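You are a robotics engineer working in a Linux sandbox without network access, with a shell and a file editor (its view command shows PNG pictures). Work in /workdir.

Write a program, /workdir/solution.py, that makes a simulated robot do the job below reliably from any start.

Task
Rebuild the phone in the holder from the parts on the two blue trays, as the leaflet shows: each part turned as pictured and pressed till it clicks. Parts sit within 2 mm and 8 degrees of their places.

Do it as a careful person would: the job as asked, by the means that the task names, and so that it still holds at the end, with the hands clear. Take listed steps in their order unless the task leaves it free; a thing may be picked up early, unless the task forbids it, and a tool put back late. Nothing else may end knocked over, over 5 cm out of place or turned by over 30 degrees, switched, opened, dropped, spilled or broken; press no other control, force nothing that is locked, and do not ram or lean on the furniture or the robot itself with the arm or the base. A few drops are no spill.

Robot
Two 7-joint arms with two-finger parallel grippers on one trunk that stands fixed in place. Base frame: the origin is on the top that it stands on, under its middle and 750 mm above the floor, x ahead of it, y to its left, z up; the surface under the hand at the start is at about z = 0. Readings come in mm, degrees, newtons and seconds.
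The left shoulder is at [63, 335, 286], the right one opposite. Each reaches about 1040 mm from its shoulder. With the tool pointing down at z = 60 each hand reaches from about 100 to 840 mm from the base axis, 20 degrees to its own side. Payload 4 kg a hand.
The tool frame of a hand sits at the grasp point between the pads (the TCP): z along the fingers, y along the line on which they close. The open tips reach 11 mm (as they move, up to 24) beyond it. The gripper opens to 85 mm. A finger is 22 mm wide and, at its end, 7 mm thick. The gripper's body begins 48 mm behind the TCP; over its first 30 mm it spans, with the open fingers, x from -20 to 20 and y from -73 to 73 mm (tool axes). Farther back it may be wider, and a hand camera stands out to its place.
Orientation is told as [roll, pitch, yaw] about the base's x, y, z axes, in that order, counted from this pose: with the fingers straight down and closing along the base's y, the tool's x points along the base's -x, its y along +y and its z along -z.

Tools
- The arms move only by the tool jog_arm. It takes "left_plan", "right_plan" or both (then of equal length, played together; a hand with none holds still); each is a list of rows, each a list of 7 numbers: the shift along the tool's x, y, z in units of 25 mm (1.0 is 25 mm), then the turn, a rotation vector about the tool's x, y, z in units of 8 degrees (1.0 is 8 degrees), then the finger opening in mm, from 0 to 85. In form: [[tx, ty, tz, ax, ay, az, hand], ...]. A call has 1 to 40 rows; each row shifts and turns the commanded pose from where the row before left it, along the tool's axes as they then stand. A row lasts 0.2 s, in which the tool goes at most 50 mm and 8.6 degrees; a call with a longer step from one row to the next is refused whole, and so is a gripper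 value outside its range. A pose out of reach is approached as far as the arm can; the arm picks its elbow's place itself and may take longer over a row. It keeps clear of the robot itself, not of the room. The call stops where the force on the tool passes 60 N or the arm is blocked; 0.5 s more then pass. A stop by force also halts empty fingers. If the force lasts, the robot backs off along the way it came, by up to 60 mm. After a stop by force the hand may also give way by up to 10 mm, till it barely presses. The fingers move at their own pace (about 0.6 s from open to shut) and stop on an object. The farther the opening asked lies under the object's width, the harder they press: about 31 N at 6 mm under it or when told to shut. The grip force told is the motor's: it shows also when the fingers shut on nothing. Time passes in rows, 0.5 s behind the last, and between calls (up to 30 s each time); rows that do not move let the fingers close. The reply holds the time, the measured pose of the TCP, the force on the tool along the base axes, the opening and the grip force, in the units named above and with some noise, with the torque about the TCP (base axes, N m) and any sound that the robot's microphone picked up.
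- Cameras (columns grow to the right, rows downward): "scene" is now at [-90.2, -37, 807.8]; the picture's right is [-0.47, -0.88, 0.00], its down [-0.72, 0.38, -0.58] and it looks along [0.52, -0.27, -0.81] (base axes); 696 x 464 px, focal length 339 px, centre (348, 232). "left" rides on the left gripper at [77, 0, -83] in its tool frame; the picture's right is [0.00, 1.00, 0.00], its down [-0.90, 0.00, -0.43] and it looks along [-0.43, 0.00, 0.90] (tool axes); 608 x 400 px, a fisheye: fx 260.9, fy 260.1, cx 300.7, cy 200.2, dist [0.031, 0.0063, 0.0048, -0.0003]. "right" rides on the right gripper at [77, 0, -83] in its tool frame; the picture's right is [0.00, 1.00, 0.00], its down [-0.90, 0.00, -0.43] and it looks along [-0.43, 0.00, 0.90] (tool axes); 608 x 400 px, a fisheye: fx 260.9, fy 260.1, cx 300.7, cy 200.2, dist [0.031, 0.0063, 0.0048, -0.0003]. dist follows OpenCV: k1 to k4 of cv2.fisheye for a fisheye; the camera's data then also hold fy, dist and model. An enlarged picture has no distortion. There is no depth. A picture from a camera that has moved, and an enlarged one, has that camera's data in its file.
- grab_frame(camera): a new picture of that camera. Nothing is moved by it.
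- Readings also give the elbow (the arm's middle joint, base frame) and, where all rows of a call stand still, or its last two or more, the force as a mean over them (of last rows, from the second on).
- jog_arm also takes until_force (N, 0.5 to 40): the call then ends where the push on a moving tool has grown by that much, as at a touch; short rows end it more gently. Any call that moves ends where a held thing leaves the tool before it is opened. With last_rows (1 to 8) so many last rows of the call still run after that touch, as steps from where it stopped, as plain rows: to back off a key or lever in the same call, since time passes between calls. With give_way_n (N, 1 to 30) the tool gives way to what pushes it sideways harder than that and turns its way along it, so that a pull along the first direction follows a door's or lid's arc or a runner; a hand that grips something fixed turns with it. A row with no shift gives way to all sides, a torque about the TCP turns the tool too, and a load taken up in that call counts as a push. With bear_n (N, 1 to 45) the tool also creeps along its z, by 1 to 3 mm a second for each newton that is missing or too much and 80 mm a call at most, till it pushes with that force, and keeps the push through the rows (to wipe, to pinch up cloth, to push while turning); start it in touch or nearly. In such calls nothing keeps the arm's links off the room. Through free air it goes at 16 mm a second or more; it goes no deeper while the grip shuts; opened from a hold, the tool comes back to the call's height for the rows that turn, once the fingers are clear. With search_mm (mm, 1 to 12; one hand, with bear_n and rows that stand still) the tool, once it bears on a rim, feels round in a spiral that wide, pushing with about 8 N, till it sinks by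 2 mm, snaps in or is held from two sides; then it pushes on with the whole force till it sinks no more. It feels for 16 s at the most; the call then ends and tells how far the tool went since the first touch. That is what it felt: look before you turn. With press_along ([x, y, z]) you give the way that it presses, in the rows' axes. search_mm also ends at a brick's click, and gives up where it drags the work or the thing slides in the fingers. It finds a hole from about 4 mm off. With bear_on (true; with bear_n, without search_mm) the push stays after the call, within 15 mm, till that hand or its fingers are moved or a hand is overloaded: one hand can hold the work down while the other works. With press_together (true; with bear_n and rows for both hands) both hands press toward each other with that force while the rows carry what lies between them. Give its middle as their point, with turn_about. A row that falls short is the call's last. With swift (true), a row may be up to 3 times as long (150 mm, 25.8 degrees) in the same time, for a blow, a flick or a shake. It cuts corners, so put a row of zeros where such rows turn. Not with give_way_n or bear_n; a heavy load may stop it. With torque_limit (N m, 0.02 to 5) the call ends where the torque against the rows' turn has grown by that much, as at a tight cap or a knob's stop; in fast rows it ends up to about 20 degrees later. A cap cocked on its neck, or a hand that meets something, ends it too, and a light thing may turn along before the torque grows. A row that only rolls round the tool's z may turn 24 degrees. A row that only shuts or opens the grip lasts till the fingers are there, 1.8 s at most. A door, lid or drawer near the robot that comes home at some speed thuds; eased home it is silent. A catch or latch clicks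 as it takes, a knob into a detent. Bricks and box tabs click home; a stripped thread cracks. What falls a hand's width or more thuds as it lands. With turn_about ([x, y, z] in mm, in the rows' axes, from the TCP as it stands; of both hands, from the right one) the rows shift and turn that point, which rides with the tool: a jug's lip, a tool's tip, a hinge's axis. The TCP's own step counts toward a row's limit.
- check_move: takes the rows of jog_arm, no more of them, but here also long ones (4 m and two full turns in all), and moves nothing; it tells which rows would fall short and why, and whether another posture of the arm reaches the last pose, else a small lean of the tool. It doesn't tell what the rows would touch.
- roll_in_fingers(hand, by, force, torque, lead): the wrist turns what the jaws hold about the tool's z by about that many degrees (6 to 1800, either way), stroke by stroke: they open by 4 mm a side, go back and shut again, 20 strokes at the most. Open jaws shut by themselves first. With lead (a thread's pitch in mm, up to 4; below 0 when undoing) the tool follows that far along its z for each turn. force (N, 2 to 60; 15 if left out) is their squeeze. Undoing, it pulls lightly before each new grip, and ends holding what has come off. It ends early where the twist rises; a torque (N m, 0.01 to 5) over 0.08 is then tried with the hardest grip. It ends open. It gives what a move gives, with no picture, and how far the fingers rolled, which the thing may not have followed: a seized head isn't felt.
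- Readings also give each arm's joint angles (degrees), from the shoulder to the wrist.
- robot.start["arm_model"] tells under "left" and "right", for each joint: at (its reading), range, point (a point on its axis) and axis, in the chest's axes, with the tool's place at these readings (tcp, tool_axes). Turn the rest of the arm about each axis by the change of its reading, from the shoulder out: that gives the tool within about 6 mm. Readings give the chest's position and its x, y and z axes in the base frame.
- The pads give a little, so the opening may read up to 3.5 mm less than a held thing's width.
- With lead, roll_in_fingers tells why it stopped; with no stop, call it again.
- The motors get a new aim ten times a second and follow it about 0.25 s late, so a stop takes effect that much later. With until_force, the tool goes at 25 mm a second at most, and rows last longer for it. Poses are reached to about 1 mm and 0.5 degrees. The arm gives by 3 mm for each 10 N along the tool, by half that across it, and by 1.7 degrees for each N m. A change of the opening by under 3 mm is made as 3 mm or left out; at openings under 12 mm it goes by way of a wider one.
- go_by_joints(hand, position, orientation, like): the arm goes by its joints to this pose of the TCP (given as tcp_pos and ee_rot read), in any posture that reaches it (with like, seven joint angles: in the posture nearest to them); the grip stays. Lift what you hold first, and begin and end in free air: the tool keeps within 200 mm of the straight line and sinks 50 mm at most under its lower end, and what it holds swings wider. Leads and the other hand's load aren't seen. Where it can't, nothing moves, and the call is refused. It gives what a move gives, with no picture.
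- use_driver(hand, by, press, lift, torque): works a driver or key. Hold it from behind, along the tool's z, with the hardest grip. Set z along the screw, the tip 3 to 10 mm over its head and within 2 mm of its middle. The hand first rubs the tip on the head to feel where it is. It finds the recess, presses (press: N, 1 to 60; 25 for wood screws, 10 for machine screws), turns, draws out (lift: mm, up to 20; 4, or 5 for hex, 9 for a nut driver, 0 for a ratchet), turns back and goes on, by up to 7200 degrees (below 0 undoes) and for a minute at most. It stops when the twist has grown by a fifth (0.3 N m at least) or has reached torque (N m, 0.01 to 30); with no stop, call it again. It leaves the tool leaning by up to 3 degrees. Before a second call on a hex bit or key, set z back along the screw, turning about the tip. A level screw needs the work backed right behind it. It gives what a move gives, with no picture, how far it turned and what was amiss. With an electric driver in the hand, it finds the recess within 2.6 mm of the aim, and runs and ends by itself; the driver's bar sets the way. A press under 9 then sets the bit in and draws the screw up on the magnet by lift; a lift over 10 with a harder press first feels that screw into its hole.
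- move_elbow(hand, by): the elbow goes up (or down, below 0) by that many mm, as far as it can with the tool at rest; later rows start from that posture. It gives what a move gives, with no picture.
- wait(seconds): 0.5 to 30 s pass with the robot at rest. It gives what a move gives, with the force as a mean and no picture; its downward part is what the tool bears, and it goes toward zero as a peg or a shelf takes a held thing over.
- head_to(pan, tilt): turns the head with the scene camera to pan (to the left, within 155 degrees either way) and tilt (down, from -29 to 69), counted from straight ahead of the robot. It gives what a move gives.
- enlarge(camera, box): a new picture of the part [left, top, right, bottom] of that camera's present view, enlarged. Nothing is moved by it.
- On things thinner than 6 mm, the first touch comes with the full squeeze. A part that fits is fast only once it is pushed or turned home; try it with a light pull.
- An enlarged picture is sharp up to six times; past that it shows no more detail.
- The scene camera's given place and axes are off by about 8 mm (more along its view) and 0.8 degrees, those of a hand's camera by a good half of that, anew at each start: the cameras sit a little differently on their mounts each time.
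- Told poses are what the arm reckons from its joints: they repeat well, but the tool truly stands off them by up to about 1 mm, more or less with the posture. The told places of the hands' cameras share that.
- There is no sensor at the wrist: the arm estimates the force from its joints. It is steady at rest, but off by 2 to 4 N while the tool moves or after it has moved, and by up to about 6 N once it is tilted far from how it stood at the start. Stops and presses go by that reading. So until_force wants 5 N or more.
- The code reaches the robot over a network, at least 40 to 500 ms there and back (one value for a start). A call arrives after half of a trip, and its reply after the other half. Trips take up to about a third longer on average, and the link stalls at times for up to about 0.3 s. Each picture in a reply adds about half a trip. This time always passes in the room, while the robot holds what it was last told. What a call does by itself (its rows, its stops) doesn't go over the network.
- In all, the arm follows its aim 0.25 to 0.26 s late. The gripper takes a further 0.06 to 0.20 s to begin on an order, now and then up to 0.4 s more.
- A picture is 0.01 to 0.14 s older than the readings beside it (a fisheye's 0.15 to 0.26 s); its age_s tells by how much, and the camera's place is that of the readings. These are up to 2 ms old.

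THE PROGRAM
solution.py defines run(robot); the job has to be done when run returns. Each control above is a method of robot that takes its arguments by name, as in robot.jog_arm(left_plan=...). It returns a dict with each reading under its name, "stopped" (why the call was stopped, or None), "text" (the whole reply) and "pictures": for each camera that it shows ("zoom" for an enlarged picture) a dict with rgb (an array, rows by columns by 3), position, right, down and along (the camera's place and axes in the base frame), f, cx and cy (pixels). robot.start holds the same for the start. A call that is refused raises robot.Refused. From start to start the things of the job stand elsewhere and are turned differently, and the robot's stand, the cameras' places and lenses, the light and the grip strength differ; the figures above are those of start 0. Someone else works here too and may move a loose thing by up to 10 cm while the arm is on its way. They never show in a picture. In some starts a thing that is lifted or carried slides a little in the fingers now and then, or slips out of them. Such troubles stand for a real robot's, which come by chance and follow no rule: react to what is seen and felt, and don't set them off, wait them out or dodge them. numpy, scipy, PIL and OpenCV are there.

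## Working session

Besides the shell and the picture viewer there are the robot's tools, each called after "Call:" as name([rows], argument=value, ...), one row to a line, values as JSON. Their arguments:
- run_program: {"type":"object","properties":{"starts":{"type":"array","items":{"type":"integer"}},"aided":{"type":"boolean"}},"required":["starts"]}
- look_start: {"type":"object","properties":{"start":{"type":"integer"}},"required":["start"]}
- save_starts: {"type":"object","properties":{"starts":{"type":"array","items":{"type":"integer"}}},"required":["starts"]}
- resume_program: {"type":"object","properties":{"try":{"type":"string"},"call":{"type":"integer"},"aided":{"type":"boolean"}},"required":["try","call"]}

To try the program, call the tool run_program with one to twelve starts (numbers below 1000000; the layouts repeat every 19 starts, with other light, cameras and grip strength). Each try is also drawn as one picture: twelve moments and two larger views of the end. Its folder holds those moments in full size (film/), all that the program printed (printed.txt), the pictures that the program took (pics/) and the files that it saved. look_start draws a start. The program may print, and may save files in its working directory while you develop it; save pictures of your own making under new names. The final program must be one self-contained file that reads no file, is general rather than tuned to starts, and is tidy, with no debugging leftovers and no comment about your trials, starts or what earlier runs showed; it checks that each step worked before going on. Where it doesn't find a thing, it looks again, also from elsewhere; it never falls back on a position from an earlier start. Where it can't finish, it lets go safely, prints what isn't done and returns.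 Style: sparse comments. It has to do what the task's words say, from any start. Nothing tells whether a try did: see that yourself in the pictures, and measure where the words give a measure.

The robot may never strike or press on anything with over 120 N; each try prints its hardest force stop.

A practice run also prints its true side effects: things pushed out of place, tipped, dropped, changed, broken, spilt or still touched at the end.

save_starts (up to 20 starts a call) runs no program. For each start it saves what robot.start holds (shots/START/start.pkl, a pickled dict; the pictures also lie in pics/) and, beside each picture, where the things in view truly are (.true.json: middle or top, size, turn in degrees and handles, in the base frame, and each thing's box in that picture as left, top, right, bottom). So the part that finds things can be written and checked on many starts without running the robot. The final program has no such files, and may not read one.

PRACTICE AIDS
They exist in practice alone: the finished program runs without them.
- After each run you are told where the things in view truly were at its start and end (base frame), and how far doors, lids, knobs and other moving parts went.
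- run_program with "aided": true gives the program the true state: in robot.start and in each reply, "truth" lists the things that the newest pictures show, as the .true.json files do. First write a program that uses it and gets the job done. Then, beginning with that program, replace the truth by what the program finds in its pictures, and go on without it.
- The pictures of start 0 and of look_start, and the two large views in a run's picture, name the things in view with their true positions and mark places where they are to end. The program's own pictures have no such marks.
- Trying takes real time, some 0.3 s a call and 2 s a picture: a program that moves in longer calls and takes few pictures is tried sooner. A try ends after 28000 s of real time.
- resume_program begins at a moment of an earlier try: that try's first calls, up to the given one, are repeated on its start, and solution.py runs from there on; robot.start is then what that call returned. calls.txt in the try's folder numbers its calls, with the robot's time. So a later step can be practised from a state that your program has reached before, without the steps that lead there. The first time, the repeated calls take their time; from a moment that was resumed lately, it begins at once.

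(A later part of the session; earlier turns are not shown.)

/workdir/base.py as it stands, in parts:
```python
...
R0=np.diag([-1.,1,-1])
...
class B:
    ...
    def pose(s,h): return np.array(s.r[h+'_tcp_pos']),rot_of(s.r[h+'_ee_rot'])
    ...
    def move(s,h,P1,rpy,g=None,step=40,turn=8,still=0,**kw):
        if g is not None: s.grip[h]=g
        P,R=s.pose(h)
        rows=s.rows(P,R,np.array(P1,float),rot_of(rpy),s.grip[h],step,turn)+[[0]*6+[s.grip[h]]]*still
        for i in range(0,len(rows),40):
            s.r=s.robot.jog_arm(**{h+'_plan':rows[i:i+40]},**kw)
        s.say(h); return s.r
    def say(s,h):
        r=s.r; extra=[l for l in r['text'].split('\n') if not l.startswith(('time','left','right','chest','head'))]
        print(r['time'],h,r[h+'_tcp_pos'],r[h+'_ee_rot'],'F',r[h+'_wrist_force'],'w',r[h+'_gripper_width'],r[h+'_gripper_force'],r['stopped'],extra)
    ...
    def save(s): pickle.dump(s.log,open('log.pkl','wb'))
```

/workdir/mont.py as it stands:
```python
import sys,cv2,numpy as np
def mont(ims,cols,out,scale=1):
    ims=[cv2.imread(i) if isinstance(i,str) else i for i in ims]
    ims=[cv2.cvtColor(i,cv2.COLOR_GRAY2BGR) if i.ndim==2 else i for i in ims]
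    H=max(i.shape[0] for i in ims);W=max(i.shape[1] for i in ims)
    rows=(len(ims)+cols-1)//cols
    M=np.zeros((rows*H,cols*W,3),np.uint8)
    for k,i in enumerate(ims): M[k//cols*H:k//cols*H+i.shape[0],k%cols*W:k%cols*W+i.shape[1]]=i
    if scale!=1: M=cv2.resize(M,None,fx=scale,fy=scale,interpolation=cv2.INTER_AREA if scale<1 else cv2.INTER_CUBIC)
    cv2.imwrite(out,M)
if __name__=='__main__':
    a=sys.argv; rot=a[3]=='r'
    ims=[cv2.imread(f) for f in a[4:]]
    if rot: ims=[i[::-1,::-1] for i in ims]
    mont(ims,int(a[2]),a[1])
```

```bash
cd /workdir; cut -c1-220 runs/006_start11/printed.txt; python3 -c "
import pickle,numpy as np
L=pickle.load(open('runs/006_start11/log.pkl','rb'))
for t,c,p,r in L: print(t,r['right_tcp_pos'],r['right_elbow'],r['right_joint angles'],round(p['f']))
"
```

```text
2.2 left [400.2, 479.7, 282.4] [0.0, -0.1, 0.1] F [0.1, -1.1, -0.2] w 85.0 0.1 None []
4.2 right [299.8, -221.0, 251.5] [-0.1, -0.1, 0.0] F [-1.9, -0.4, 1.0] w 85.0 0.1 None []
7.0 right [372.4, -37.4, 72.0] [0.1, 25.2, 0.1] F [0.3, 1.7, 0.8] w 85.0 0.0 None []
8.6 right [333.6, -36.6, 72.7] [0.2, 25.0, 0.1] F [0.2, -0.1, 1.6] w 85.0 0.0 None []
10.1 right [293.5, -37.3, 71.9] [-0.1, 24.7, -0.1] F [1.8, 1.2, 1.2] w 85.0 0.1 None []
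11.7 right [253.3, -37.1, 72.1] [0.0, 25.3, -0.1] F [-0.2, 1.5, 1.2] w 85.0 0.1 None []
13.4 right [322.7, -36.4, 111.0] [0.1, 24.7, 0.0] F [-0.3, 1.2, 1.2] w 85.0 0.0 None []
16.1 right [377.9, 220.0, 57.0] [-0.2, 25.3, -0.1] F [-0.8, 1.3, 0.9] w 85.0 0.1 None []
17.6 right [385.7, 157.3, 57.9] [0.0, 25.0, -0.1] F [-0.5, 1.6, 0.9] w 85.0 0.1 None []
19.1 right [391.6, 98.2, 57.1] [0.0, 25.1, 0.0] F [0.4, 2.7, 0.8] w 85.0 0.1 None []
21.2 right [321.1, 214.5, 55.1] [0.1, 24.8, 0.1] F [-1.2, 1.7, 0.4] w 85.0 0.1 None []
22.8 right [327.2, 151.3, 58.4] [0.2, 24.8, 0.1] F [-1.1, 2.3, 2.6] w 85.0 0.1 None []
24.3 right [336.1, 92.0, 58.8] [-0.3, 25.4, -0.1] F [-0.8, 0.3, 0.2] w 85.0 0.1 None []
26.2 right [266.6, 208.4, 56.1] [-0.1, 25.1, 0.0] F [0.7, 0.9, 1.6] w 85.0 0.1 None []
27.8 right [273.7, 145.7, 57.1] [0.1, 24.9, 0.0] F [-1.1, 0.4, 1.5] w 85.0 0.1 None []
29.3 right [279.9, 85.9, 56.5] [0.1, 24.9, 0.0] F [-1.1, 1.5, 1.5] w 85.0 0.0 None []
32.2 right [320.9, -195.3, 57.1] [0.0, 25.0, 0.0] F [-0.4, 1.7, 1.6] w 85.0 0.0 None []
33.7 right [322.3, -273.2, 58.1] [0.1, 25.0, 0.0] F [-0.4, 2.2, 0.8] w 85.0 0.1 None []
35.5 right [232.5, -268.5, 56.8] [-0.3, 24.8, 0.0] F [0.0, 3.5, 1.0] w 85.0 0.1 None []
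37.0 right [236.4, -190.6, 56.3] [0.3, 25.2, 0.2] F [-2.3, 0.1, 1.4] w 85.0 0.1 None []
39.1 right [273.6, -352.3, 59.0] [-0.1, 24.9, 0.0] F [-2.3, 1.3, 1.4] w 85.0 0.1 None []
40.8 right [244.9, -352.4, 74.8] [-0.1, 5.1, 0.1] F [-0.8, 2.3, -0.6] w 85.0 0.1 None []
41.9 right [245.1, -352.3, 74.7] [-0.1, 5.2, 0.0] F [-1.1, 2.1, -0.6] w 85.0 0.2 None []
43.1 right [245.1, -352.4, 74.8] [-0.1, 5.1, 0.0] F [-1.0, 2.2, -0.6] w 85.0 0.1 None []
44.2 right [245.1, -352.3, 74.8] [-0.1, 5.1, 0.0] F [-1.1, 2.2, -0.7] w 85.0 0.0 None []
45.7 right [244.9, -351.0, 75.8] [-0.1, 5.2, 0.0] F [-1.6, 0.9, -0.2] w 85.0 0.1 None []
46.9 right [245.2, -351.2, 76.9] [-0.6, 5.1, 0.1] F [-1.2, 0.0, 0.3] w 85.0 0.0 stopped in row 1 (right hand): the arm was blocked (upper arm on something outside); the commanded pose is now the measured one ['the right 
48.9 right [246.5, -354.3, 80.5] [-1.9, 4.5, 0.2] F [-0.4, 1.0, 0.4] w 85.0 0.0 stopped in row 1 (right hand): the arm was blocked (upper arm on something outside); the commanded pose is now the measured one ['the right 
50.1 right [245.2, -353.9, 81.0] [-2.2, 4.8, 0.4] F [-1.1, 1.9, -0.6] w 85.0 0.1 stopped in row 1 (right hand): the arm was blocked (upper arm on something outside); the commanded pose is now the measured one ['the right
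52.2 right [246.7, -356.9, 85.7] [-3.7, 4.2, 0.6] F [-1.2, 0.2, 0.7] w 85.0 0.1 stopped in row 1 (right hand): the arm was blocked (upper arm on something outside); the commanded pose is now the measured one ['the right 
53.5 right [246.3, -358.1, 87.5] [-5.1, 4.1, 1.1] F [-0.3, 1.2, 1.4] w 85.0 0.0 stopped in row 1 (right hand): the arm was blocked (upper arm on something outside); the commanded pose is now the measured one ['the right 
55.5 right [249.1, -350.5, 92.8] [-6.8, 2.9, 1.2] F [-0.4, 1.0, -0.6] w 85.0 0.0 stopped in row 1 (right hand): the arm was blocked (upper arm on something outside); the commanded pose is now the measured one ['the right
59.2 right [323.3, 98.1, 96.8] [0.1, -20.1, -0.1] F [-1.0, -1.0, -0.6] w 85.0 0.1 None ['hardest press of base, trunk or arm so far: 141 N', 'stops so far: 6']
60.7 right [317.4, 157.8, 95.6] [-0.3, -19.8, 0.0] F [-1.9, -0.3, -0.4] w 85.0 0.1 None ['hardest press of base, trunk or arm so far: 141 N', 'stops so far: 6']
62.4 right [309.7, 220.3, 97.5] [0.2, -20.3, 0.0] F [-0.8, -0.2, -0.2] w 85.0 0.1 None ['hardest press of base, trunk or arm so far: 141 N', 'stops so far: 6']
64.9 right [289.7, -37.7, 108.7] [0.1, -19.9, 0.0] F [-1.9, 0.0, 0.4] w 85.0 0.2 None ['hardest press of base, trunk or arm so far: 141 N', 'stops so far: 6']
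66.5 right [248.5, -36.6, 108.1] [0.0, -19.9, 0.1] F [-0.4, -0.3, -1.3] w 85.0 0.0 None ['hardest press of base, trunk or arm so far: 141 N', 'stops so far: 6']
68.0 right [208.5, -37.5, 108.0] [0.1, -19.9, 0.1] F [-0.4, 0.1, -0.3] w 85.0 0.1 None ['hardest press of base, trunk or arm so far: 141 N', 'stops so far: 6']
frame [372.4, -37.4, 72.0] [411.9, -290.9, 512.9] [7.5, 57.9, -48.5, 86.3, 23.1, 69.7, 122.3] 261
frame [372.4, -37.4, 72.0] [411.9, -290.9, 512.9] [7.5, 57.9, -48.5, 86.3, 23.1, 69.7, 122.3] 1528
frame [333.6, -36.6, 72.7] [401.0, -290.0, 528.9] [7.9, 55.4, -49.3, 93.5, 22.5, 64.6, 118.8] 1528
frame [293.5, -37.3, 71.9] [390.0, -285.0, 543.1] [9.0, 53.0, -49.9, 100.5, 22.1, 59.3, 114.8] 1528
frame [253.3, -37.1, 72.1] [382.1, -280.0, 552.0] [10.2, 51.4, -50.8, 106.3, 21.2, 54.7, 111.5] 1528
frame [322.7, -36.4, 111.0] [383.9, -297.9, 553.1] [6.9, 51.3, -52.1, 94.1, 20.4, 67.6, 117.5] 564
rear camera [377.9, 220.0, 57.0] [367.0, -57.1, 376.0] [42.7, 78.3, -45.0, 27.4, 22.2, 94.4, 118.8] 1528
earpiece [385.7, 157.3, 57.9] [399.1, -122.0, 422.9] [32.6, 71.6, -45.5, 48.1, 22.0, 84.6, 118.1] 1528
front camera [391.6, 98.2, 57.1] [413.9, -175.0, 451.0] [24.8, 67.5, -45.9, 60.9, 22.3, 79.1, 119.3] 1528
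shield can [321.1, 214.5, 55.1] [368.1, -76.9, 420.1] [40.4, 72.0, -45.2, 47.2, 20.7, 81.9, 112.0] 1528
charging board [327.2, 151.3, 58.4] [390.1, -132.9, 457.0] [31.9, 66.6, -45.9, 62.9, 20.7, 75.0, 112.5] 1528
loudspeaker [336.1, 92.0, 58.8] [404.0, -180.9, 478.1] [24.6, 63.5, -46.4, 72.8, 20.9, 71.6, 114.5] 1528
sim reader [266.6, 208.4, 56.1] [360.0, -82.9, 447.1] [40.5, 68.1, -45.6, 59.0, 19.6, 74.3, 106.7] 1528
vibration motor [273.7, 145.7, 57.1] [378.8, -135.2, 477.9] [32.6, 63.4, -46.4, 73.3, 19.9, 67.6, 107.6] 1528
port bracket [279.9, 85.9, 56.5] [390.0, -181.9, 501.0] [25.3, 59.9, -47.1, 84.0, 20.4, 63.1, 109.3] 1528
main board [320.9, -195.3, 57.1] [372.9, -406.9, 556.9] [-12.5, 50.6, -48.4, 111.4, 27.3, 57.7, 129.1] 1528
slim battery [322.3, -273.2, 58.1] [345.0, -463.1, 565.1] [-23.6, 49.0, -48.0, 114.7, 30.3, 58.7, 136.9] 1528
flex strip [232.5, -268.5, 56.8] [323.9, -450.1, 590.9] [-22.9, 44.2, -48.9, 131.0, 31.3, 46.8, 129.0] 1528
board cover [236.4, -190.6, 56.3] [357.0, -394.0, 576.9] [-10.7, 46.9, -50.3, 125.8, 27.5, 46.6, 120.9] 852
teal back cover [273.6, -352.3, 59.0] [292.1, -516.0, 584.1] [-37.3, 45.6, -48.4, 124.4, 35.4, 55.7, 142.4] 852
teal back cover [244.9, -352.4, 74.8] [191.0, -500.1, 647.9] [-50.2, 31.4, -59.6, 145.2, 51.2, 34.5, 126.6] 986
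board cover [245.1, -352.3, 74.7] [191.0, -500.1, 647.9] [-50.2, 31.4, -59.6, 145.1, 51.1, 34.6, 126.7] 986
flex strip [245.1, -352.4, 74.8] [191.0, -500.1, 647.9] [-50.2, 31.4, -59.6, 145.1, 51.1, 34.6, 126.7] 1528
slim battery [245.1, -352.3, 74.8] [191.0, -500.1, 647.9] [-50.2, 31.4, -59.6, 145.1, 51.1, 34.6, 126.7] 1528
main board [244.9, -351.0, 75.8] [195.9, -531.1, 630.0] [-53.6, 36.0, -67.3, 144.9, 55.5, 40.1, 119.7] 1528
port bracket [245.2, -351.2, 76.9] [198.1, -532.9, 628.0] [-53.7, 36.5, -68.6, 145.0, 56.1, 41.2, 118.2] 1528
vibration motor [246.5, -354.3, 80.5] [193.9, -524.1, 633.9] [-53.2, 34.9, -68.5, 145.1, 55.8, 41.3, 118.2] 1528
sim reader [245.2, -353.9, 81.0] [198.0, -534.1, 627.0] [-53.6, 36.6, -70.9, 144.9, 56.5, 43.8, 116.3] 1528
loudspeaker [246.7, -356.9, 85.7] [193.1, -523.1, 635.9] [-53.1, 34.6, -71.0, 144.9, 55.7, 43.9, 116.6] 1528
charging board [246.3, -358.1, 87.5] [203.0, -534.0, 625.0] [-52.7, 37.1, -74.8, 145.0, 57.7, 48.1, 112.0] 1528
shield can [249.1, -350.5, 92.8] [214.0, -528.0, 623.9] [-49.8, 37.3, -77.8, 145.1, 58.2, 50.8, 106.5] 1528
front camera [323.3, 98.1, 96.8] [315.0, -144.0, 564.0] [37.6, 49.4, -53.3, 101.3, 68.8, 64.1, 58.1] 1528
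earpiece [317.4, 157.8, 95.6] [307.1, -100.0, 538.2] [44.3, 53.9, -51.9, 89.3, 66.8, 68.7, 62.4] 1528
rear camera [309.7, 220.3, 97.5] [291.9, -56.8, 507.0] [50.9, 58.9, -51.7, 76.4, 67.2, 73.8, 66.1] 1528
frame [289.7, -37.7, 108.7] [287.0, -230.9, 626.0] [25.5, 36.7, -58.1, 126.5, 70.1, 54.3, 48.5] 1528
frame [248.5, -36.6, 108.1] [270.0, -209.1, 630.1] [32.0, 35.8, -58.6, 128.7, 68.3, 55.2, 41.7] 1528
frame [208.5, -37.5, 108.0] [251.2, -187.1, 633.1] [38.8, 35.2, -59.2, 130.3, 66.2, 56.3, 35.0] 1528
```

View /workdir/runs/006_start11/film.png

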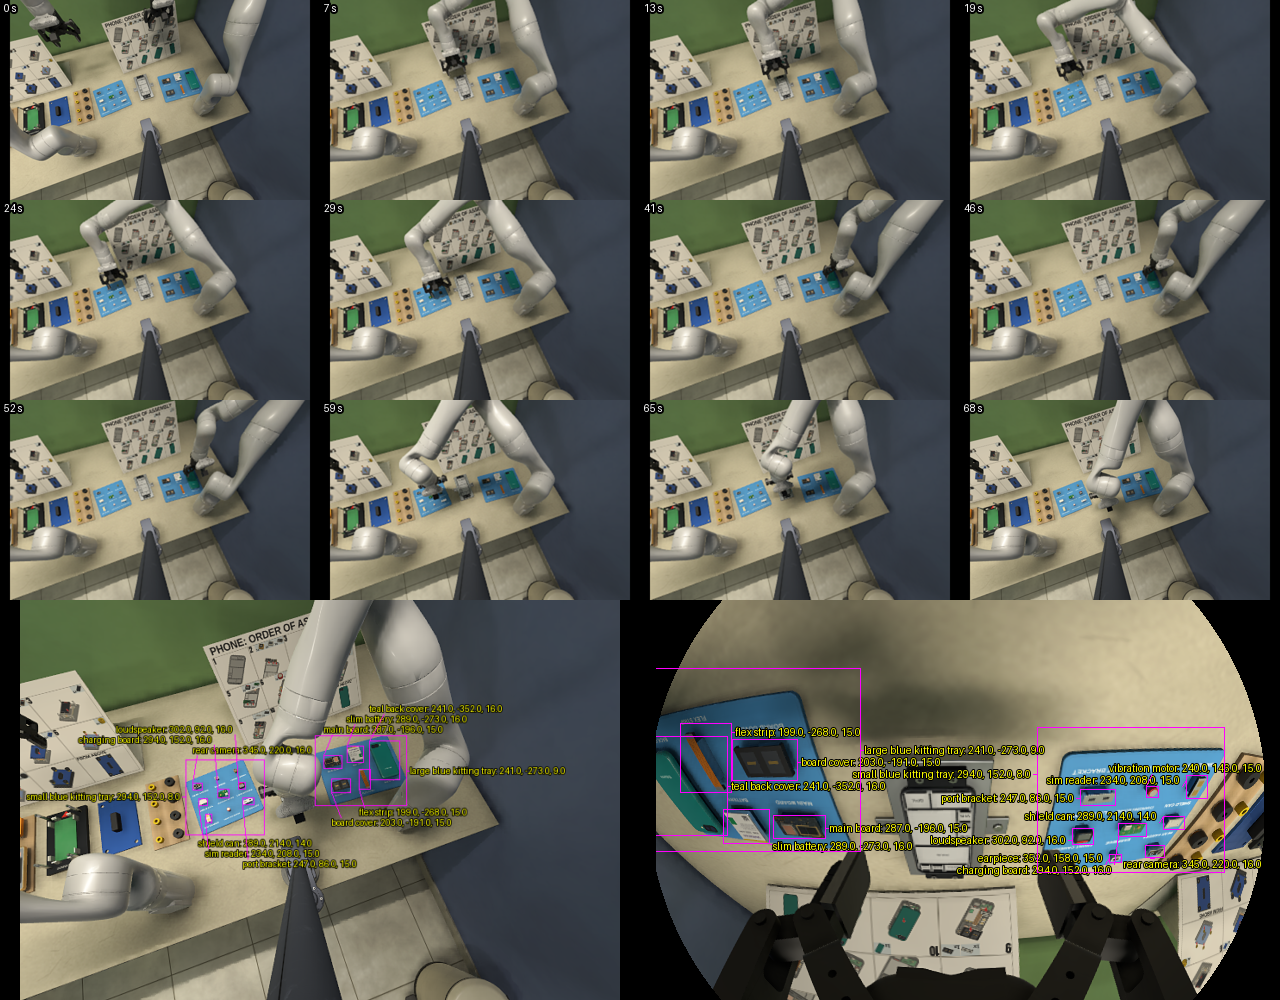

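```bash
cd /workdir/runs/006_start11/pics; f=(0*_zoom.png); python3 ../../../mont.py /workdir/tmp/a.png 2 r ${f[@]:0:4};  python3 ../../../mont.py /workdir/tmp/b.png 3 r ${f[@]:5:9};  python3 ../../../mont.py /workdir/tmp/c.png 3 r ${f[@]:14:5} ${f[4]}; python3 ../../../mont.py /workdir/tmp/d.png 3 r ${f[@]:30:6}
```

```text
(no output)
```

View /workdir/tmp/a.png

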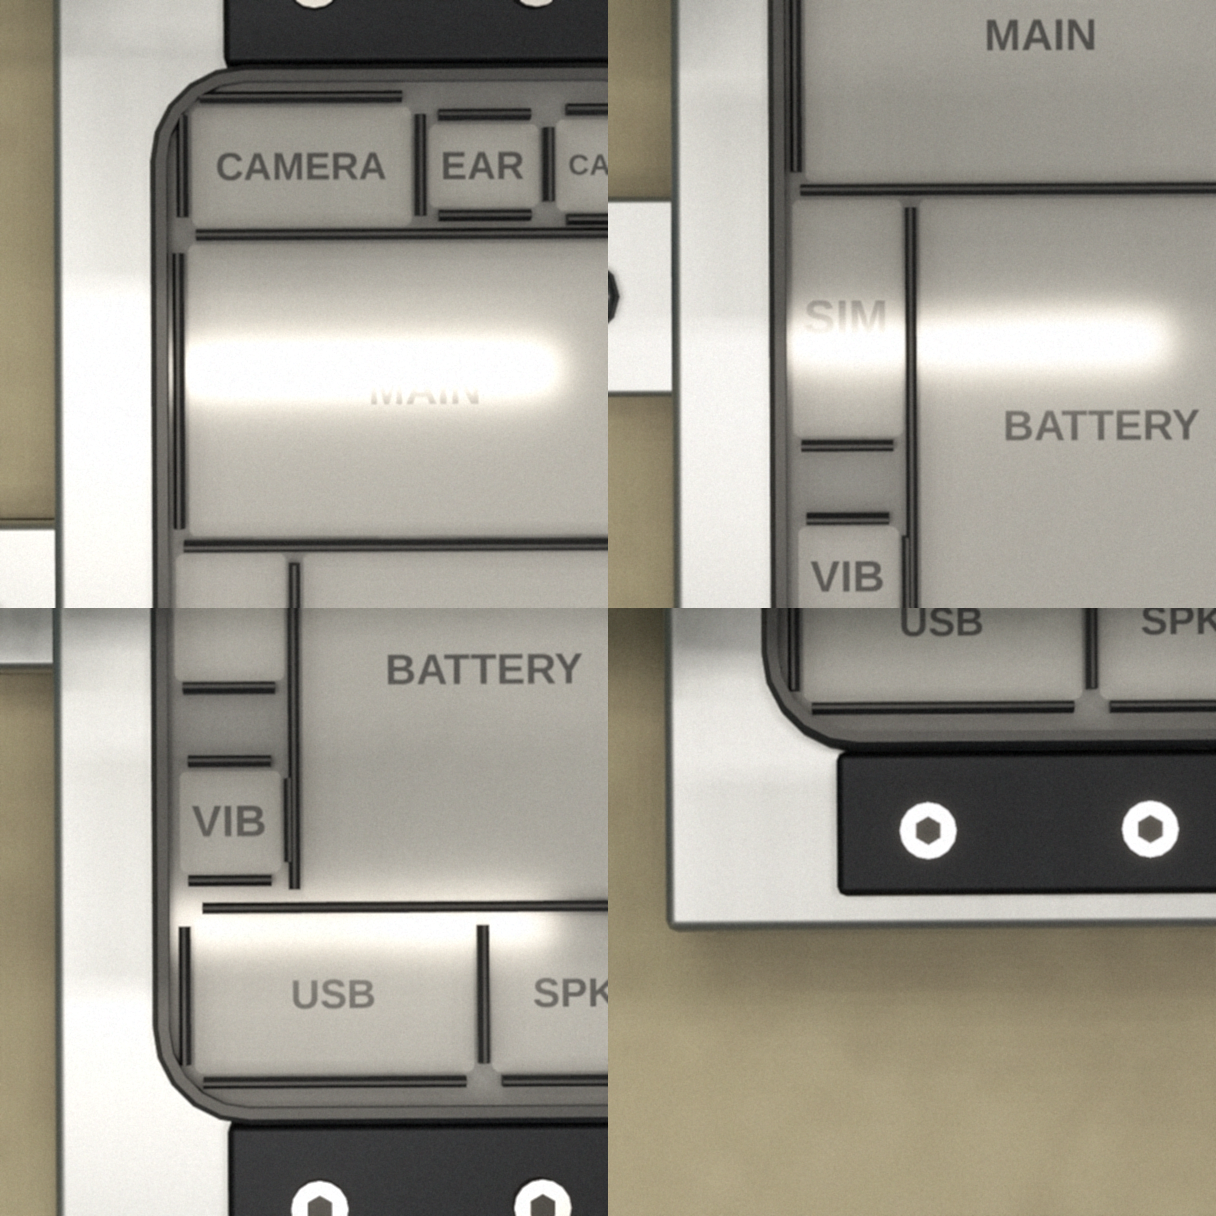

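View /workdir/tmp/b.png

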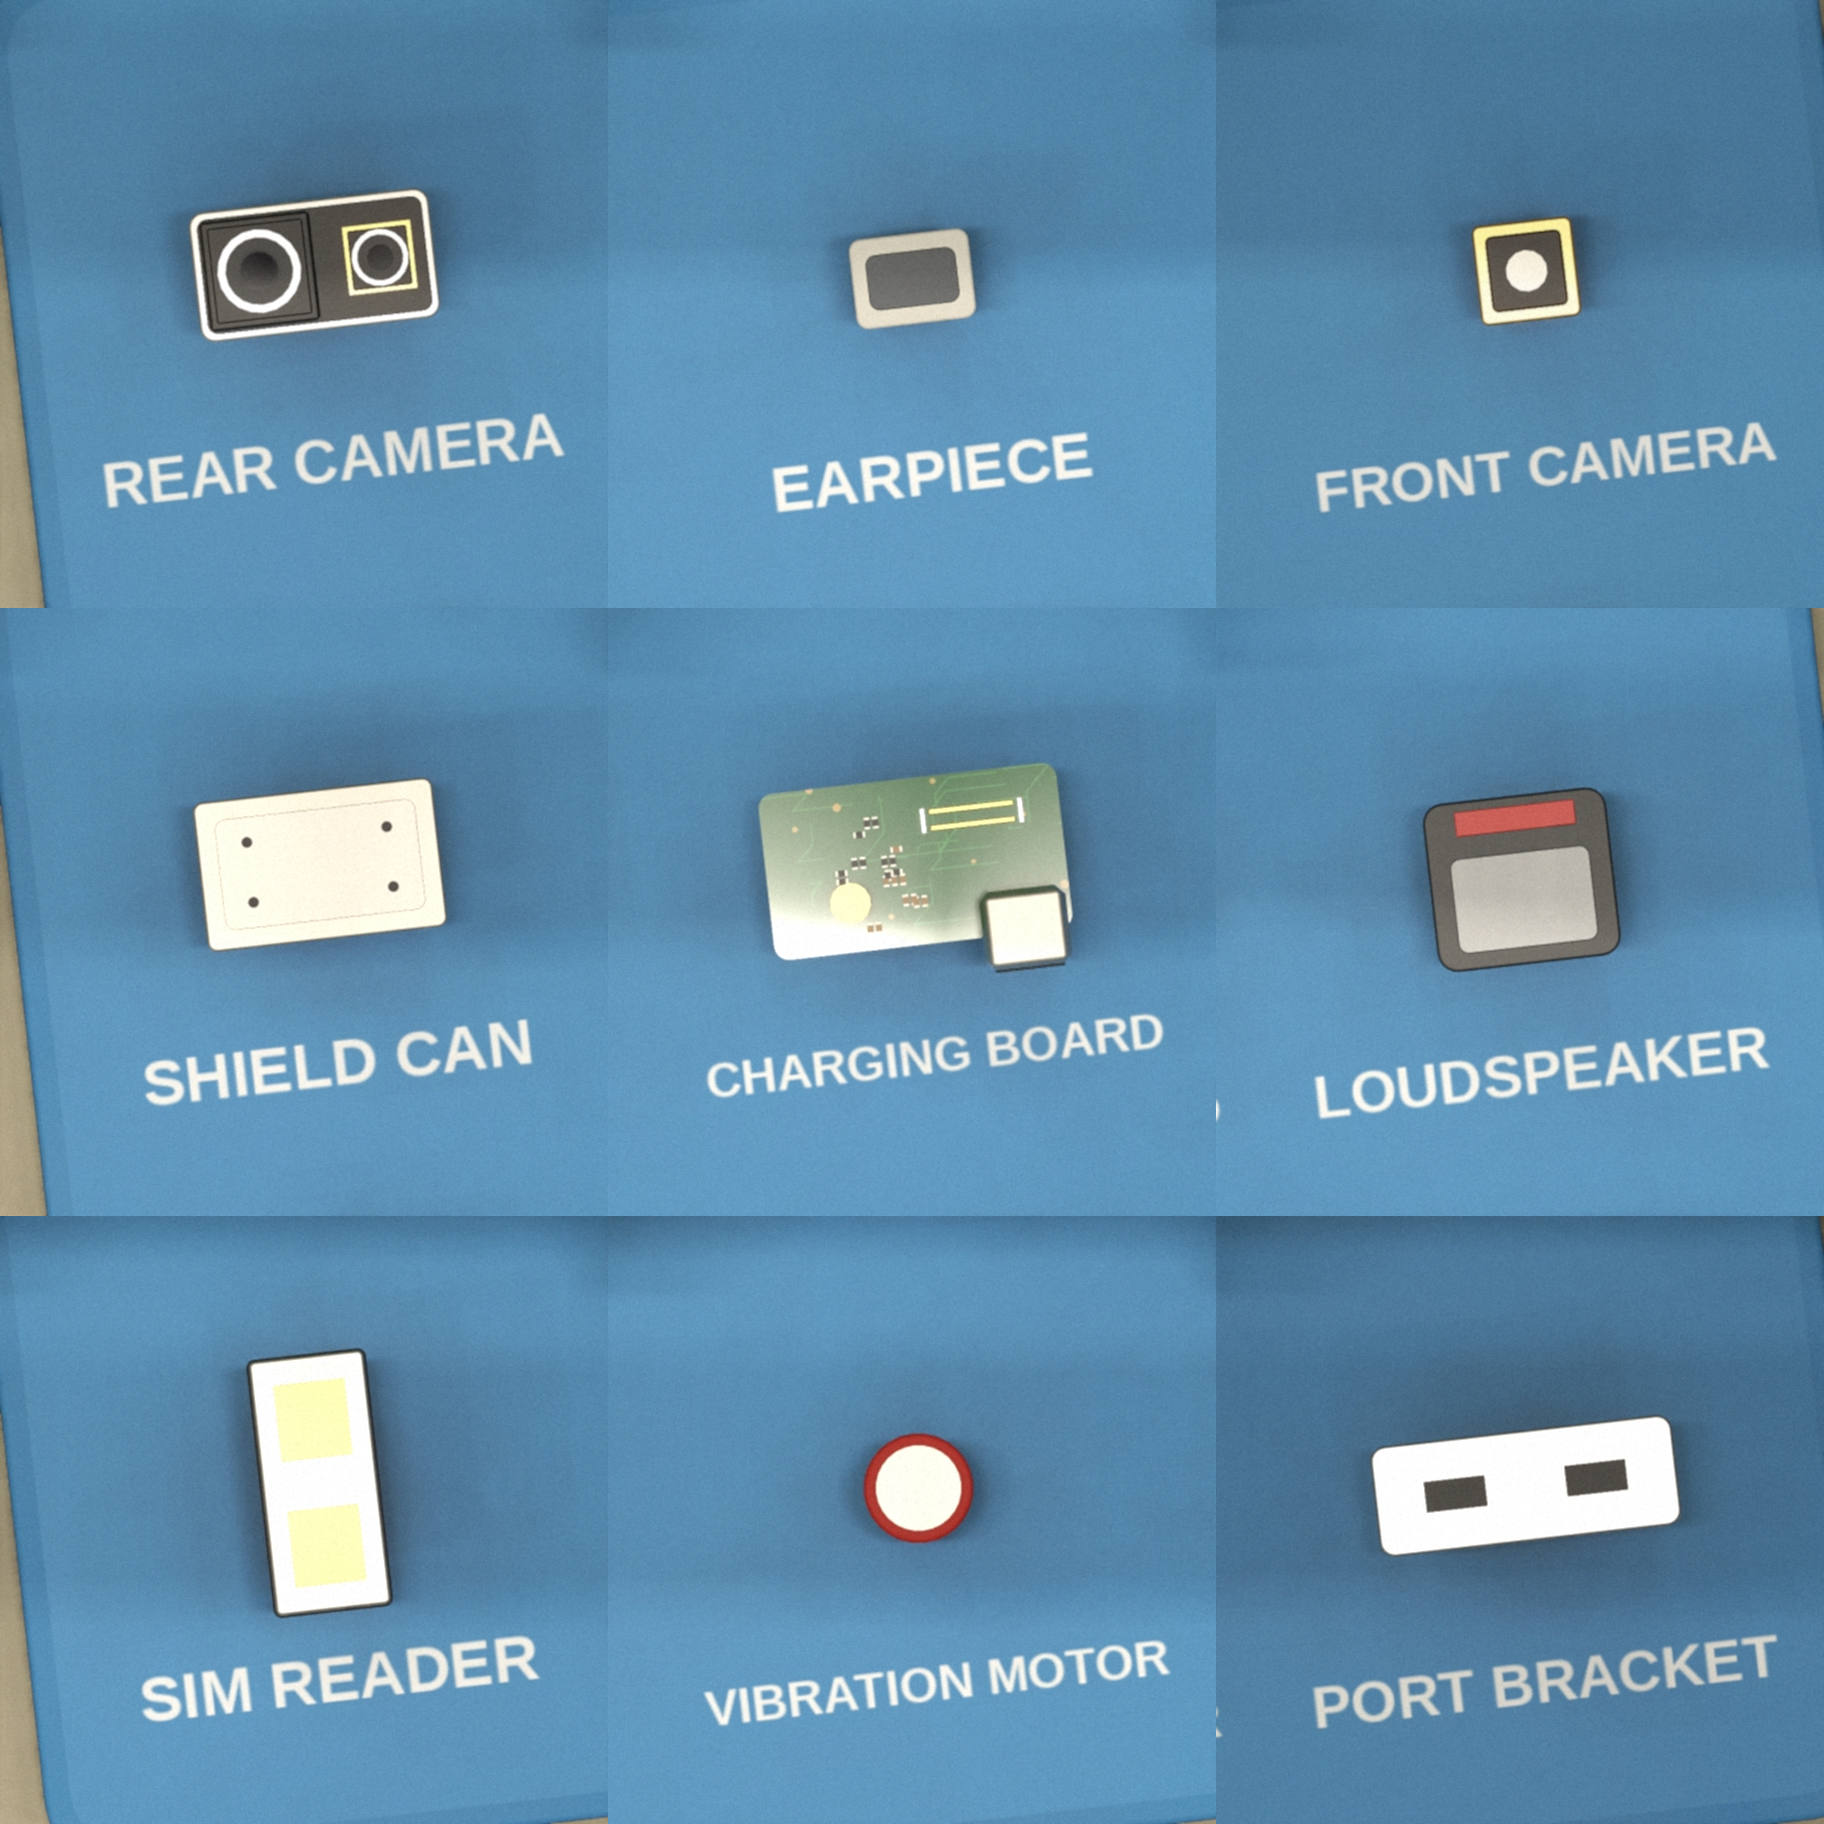

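View /workdir/tmp/c.png

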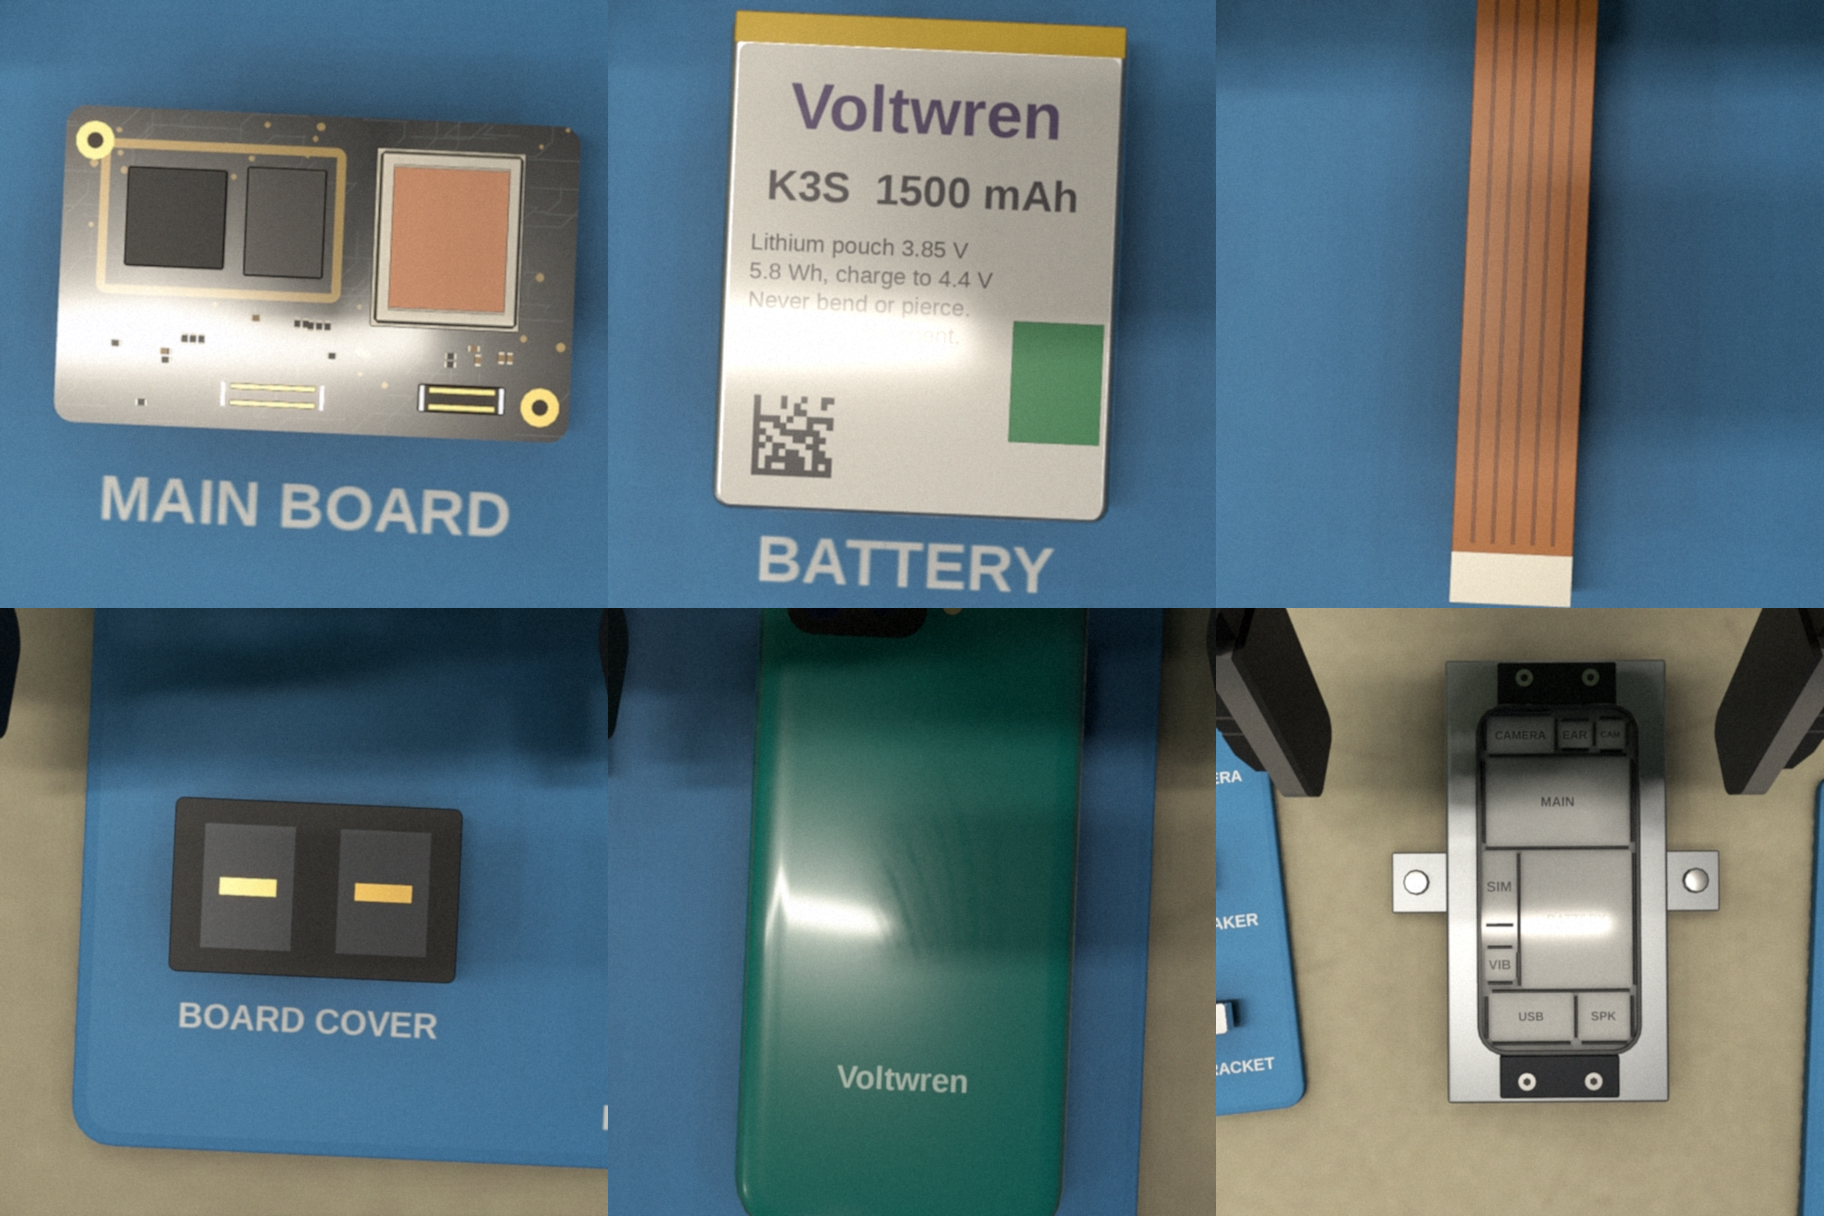

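View /workdir/tmp/d.png

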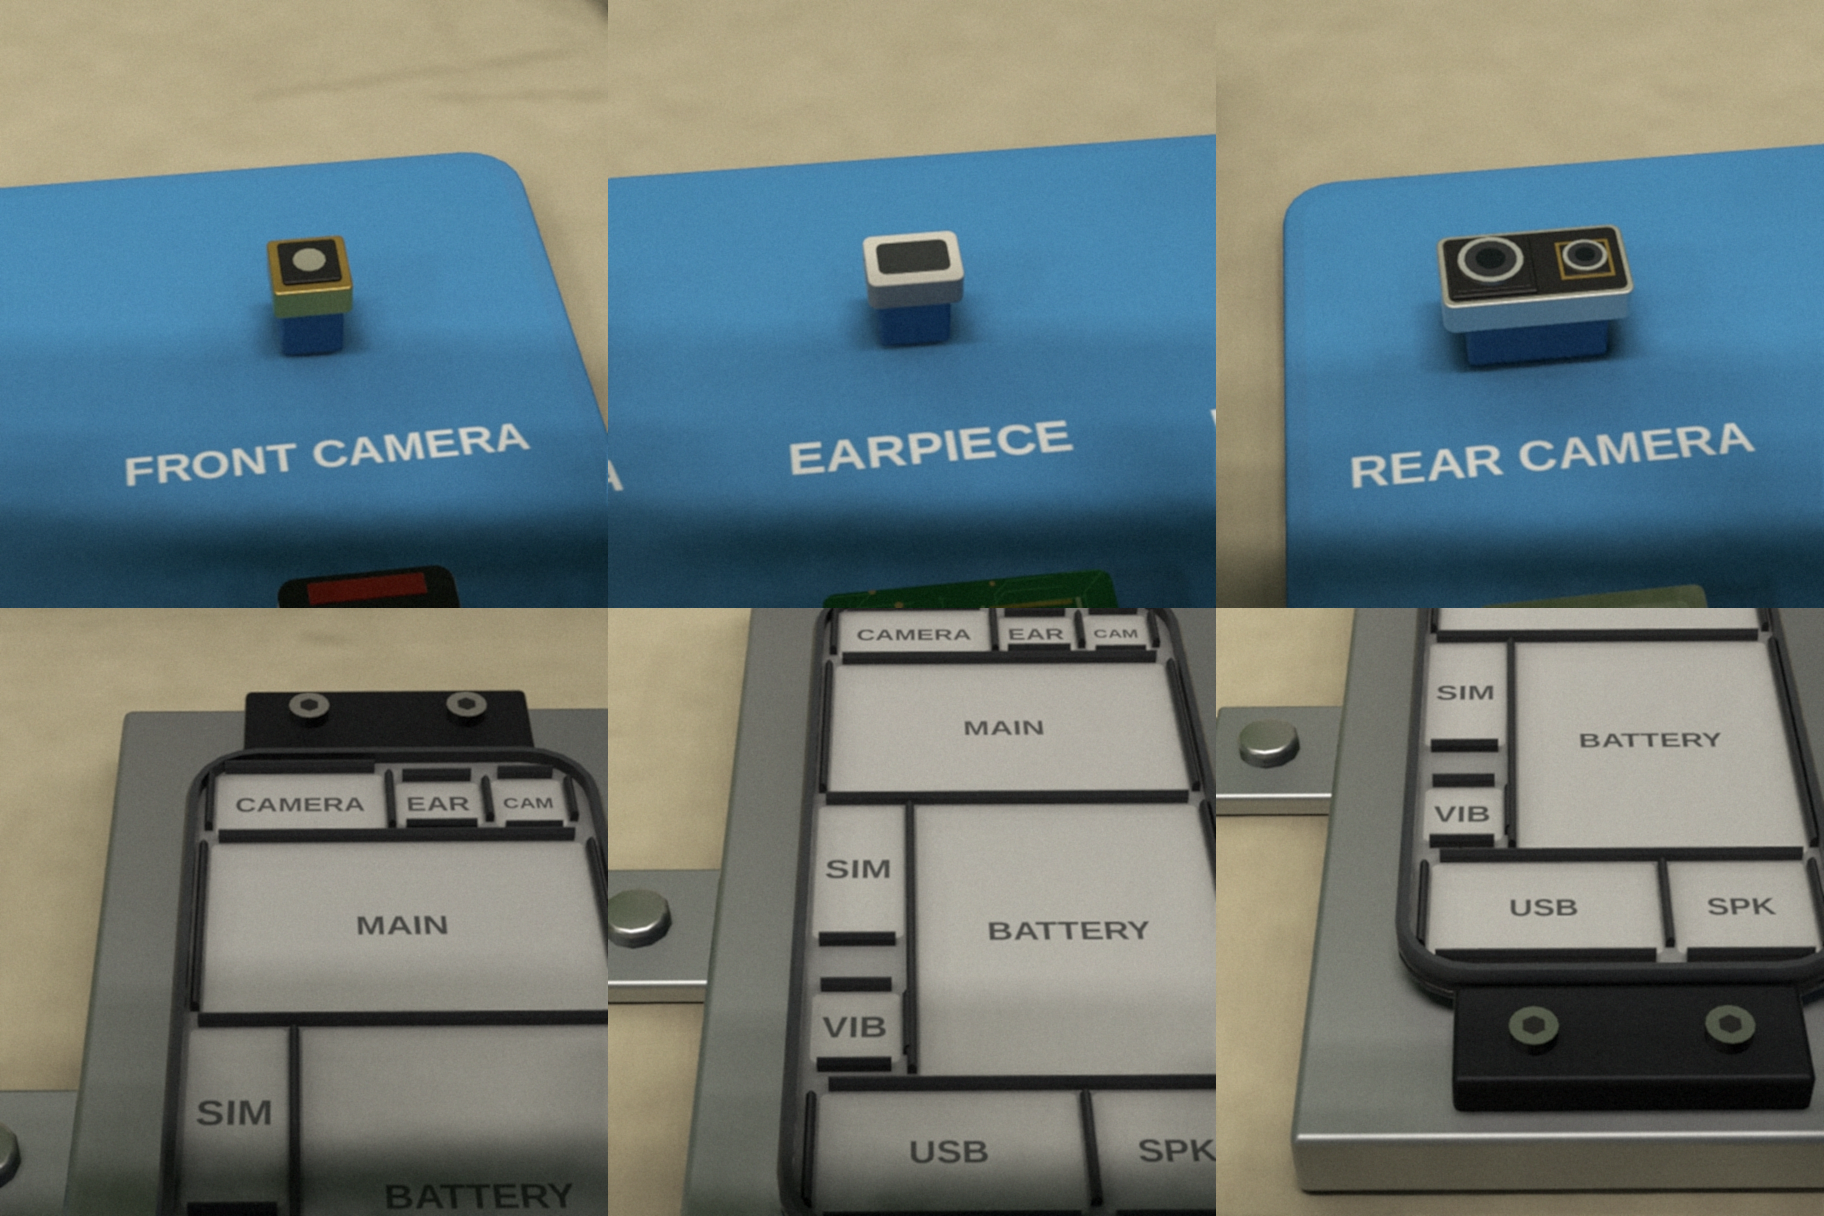

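```bash
cd /workdir
cat > exp.py <<'EOF'
def run(robot):
    b=B(robot)
    b.move('left',[400,480,283],[0,0,0])
    b.move('right',[300,-100,252],[0,0,0])
    b.move('right',[290,-50,70],[0,0,0],g=20)
    def step(d,n=1,still=0,g=None,pic=False,**kw):
        if g is not None: b.grip['right']=g
        P,R=b.pose('right')
        row=[float(x) for x in R0.T@np.array(d[:3])/25/n]+[float(x) for x in R0.T@np.array(d[3:] if len(d)>3 else [0,0,0])/8/n]+[b.grip['right']]
        b.r=robot.jog_arm(right_plan=[row]*n+[[0]*6+[b.grip['right']]]*still,**kw)
        print(d,end=' '); b.say('right')
        if pic:
            r=robot.enlarge(camera='right',box=[240,140,360,260]); b.log.append(('',"right",r['pictures']['zoom'],{k:v for k,v in b.r.items() if k!='pictures'}))
    for i in range(3): step([0,0,0],pic=i==2)
    for ax in range(3):
        for s in [.3]*5+[-.3]*5:
            d=[0,0,0]; d[ax]=s; step(d,pic=ax==0)
    for s in [.2]*3+[-.2]*3: step([0,0,0,0,0,s])
    b.move('right',[150,-30,70],[0,0,0],g=0)
    for g in (0,15,30,45,60,85):
        step([0,0,0],g=g,still=3)
        step([0,0,-(b.r['right_tcp_pos'][2]-30)],n=2)
        step([0,0,-25],n=25,until_force=6)
        step([0,0,0],still=2)
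        step([0,0,-2],still=2)
        step([0,0,-2],still=2)
        step([0,0,20],n=2)
    b.save()
EOF
cat base.py exp.py > solution.py
```

```text
(no output)
```

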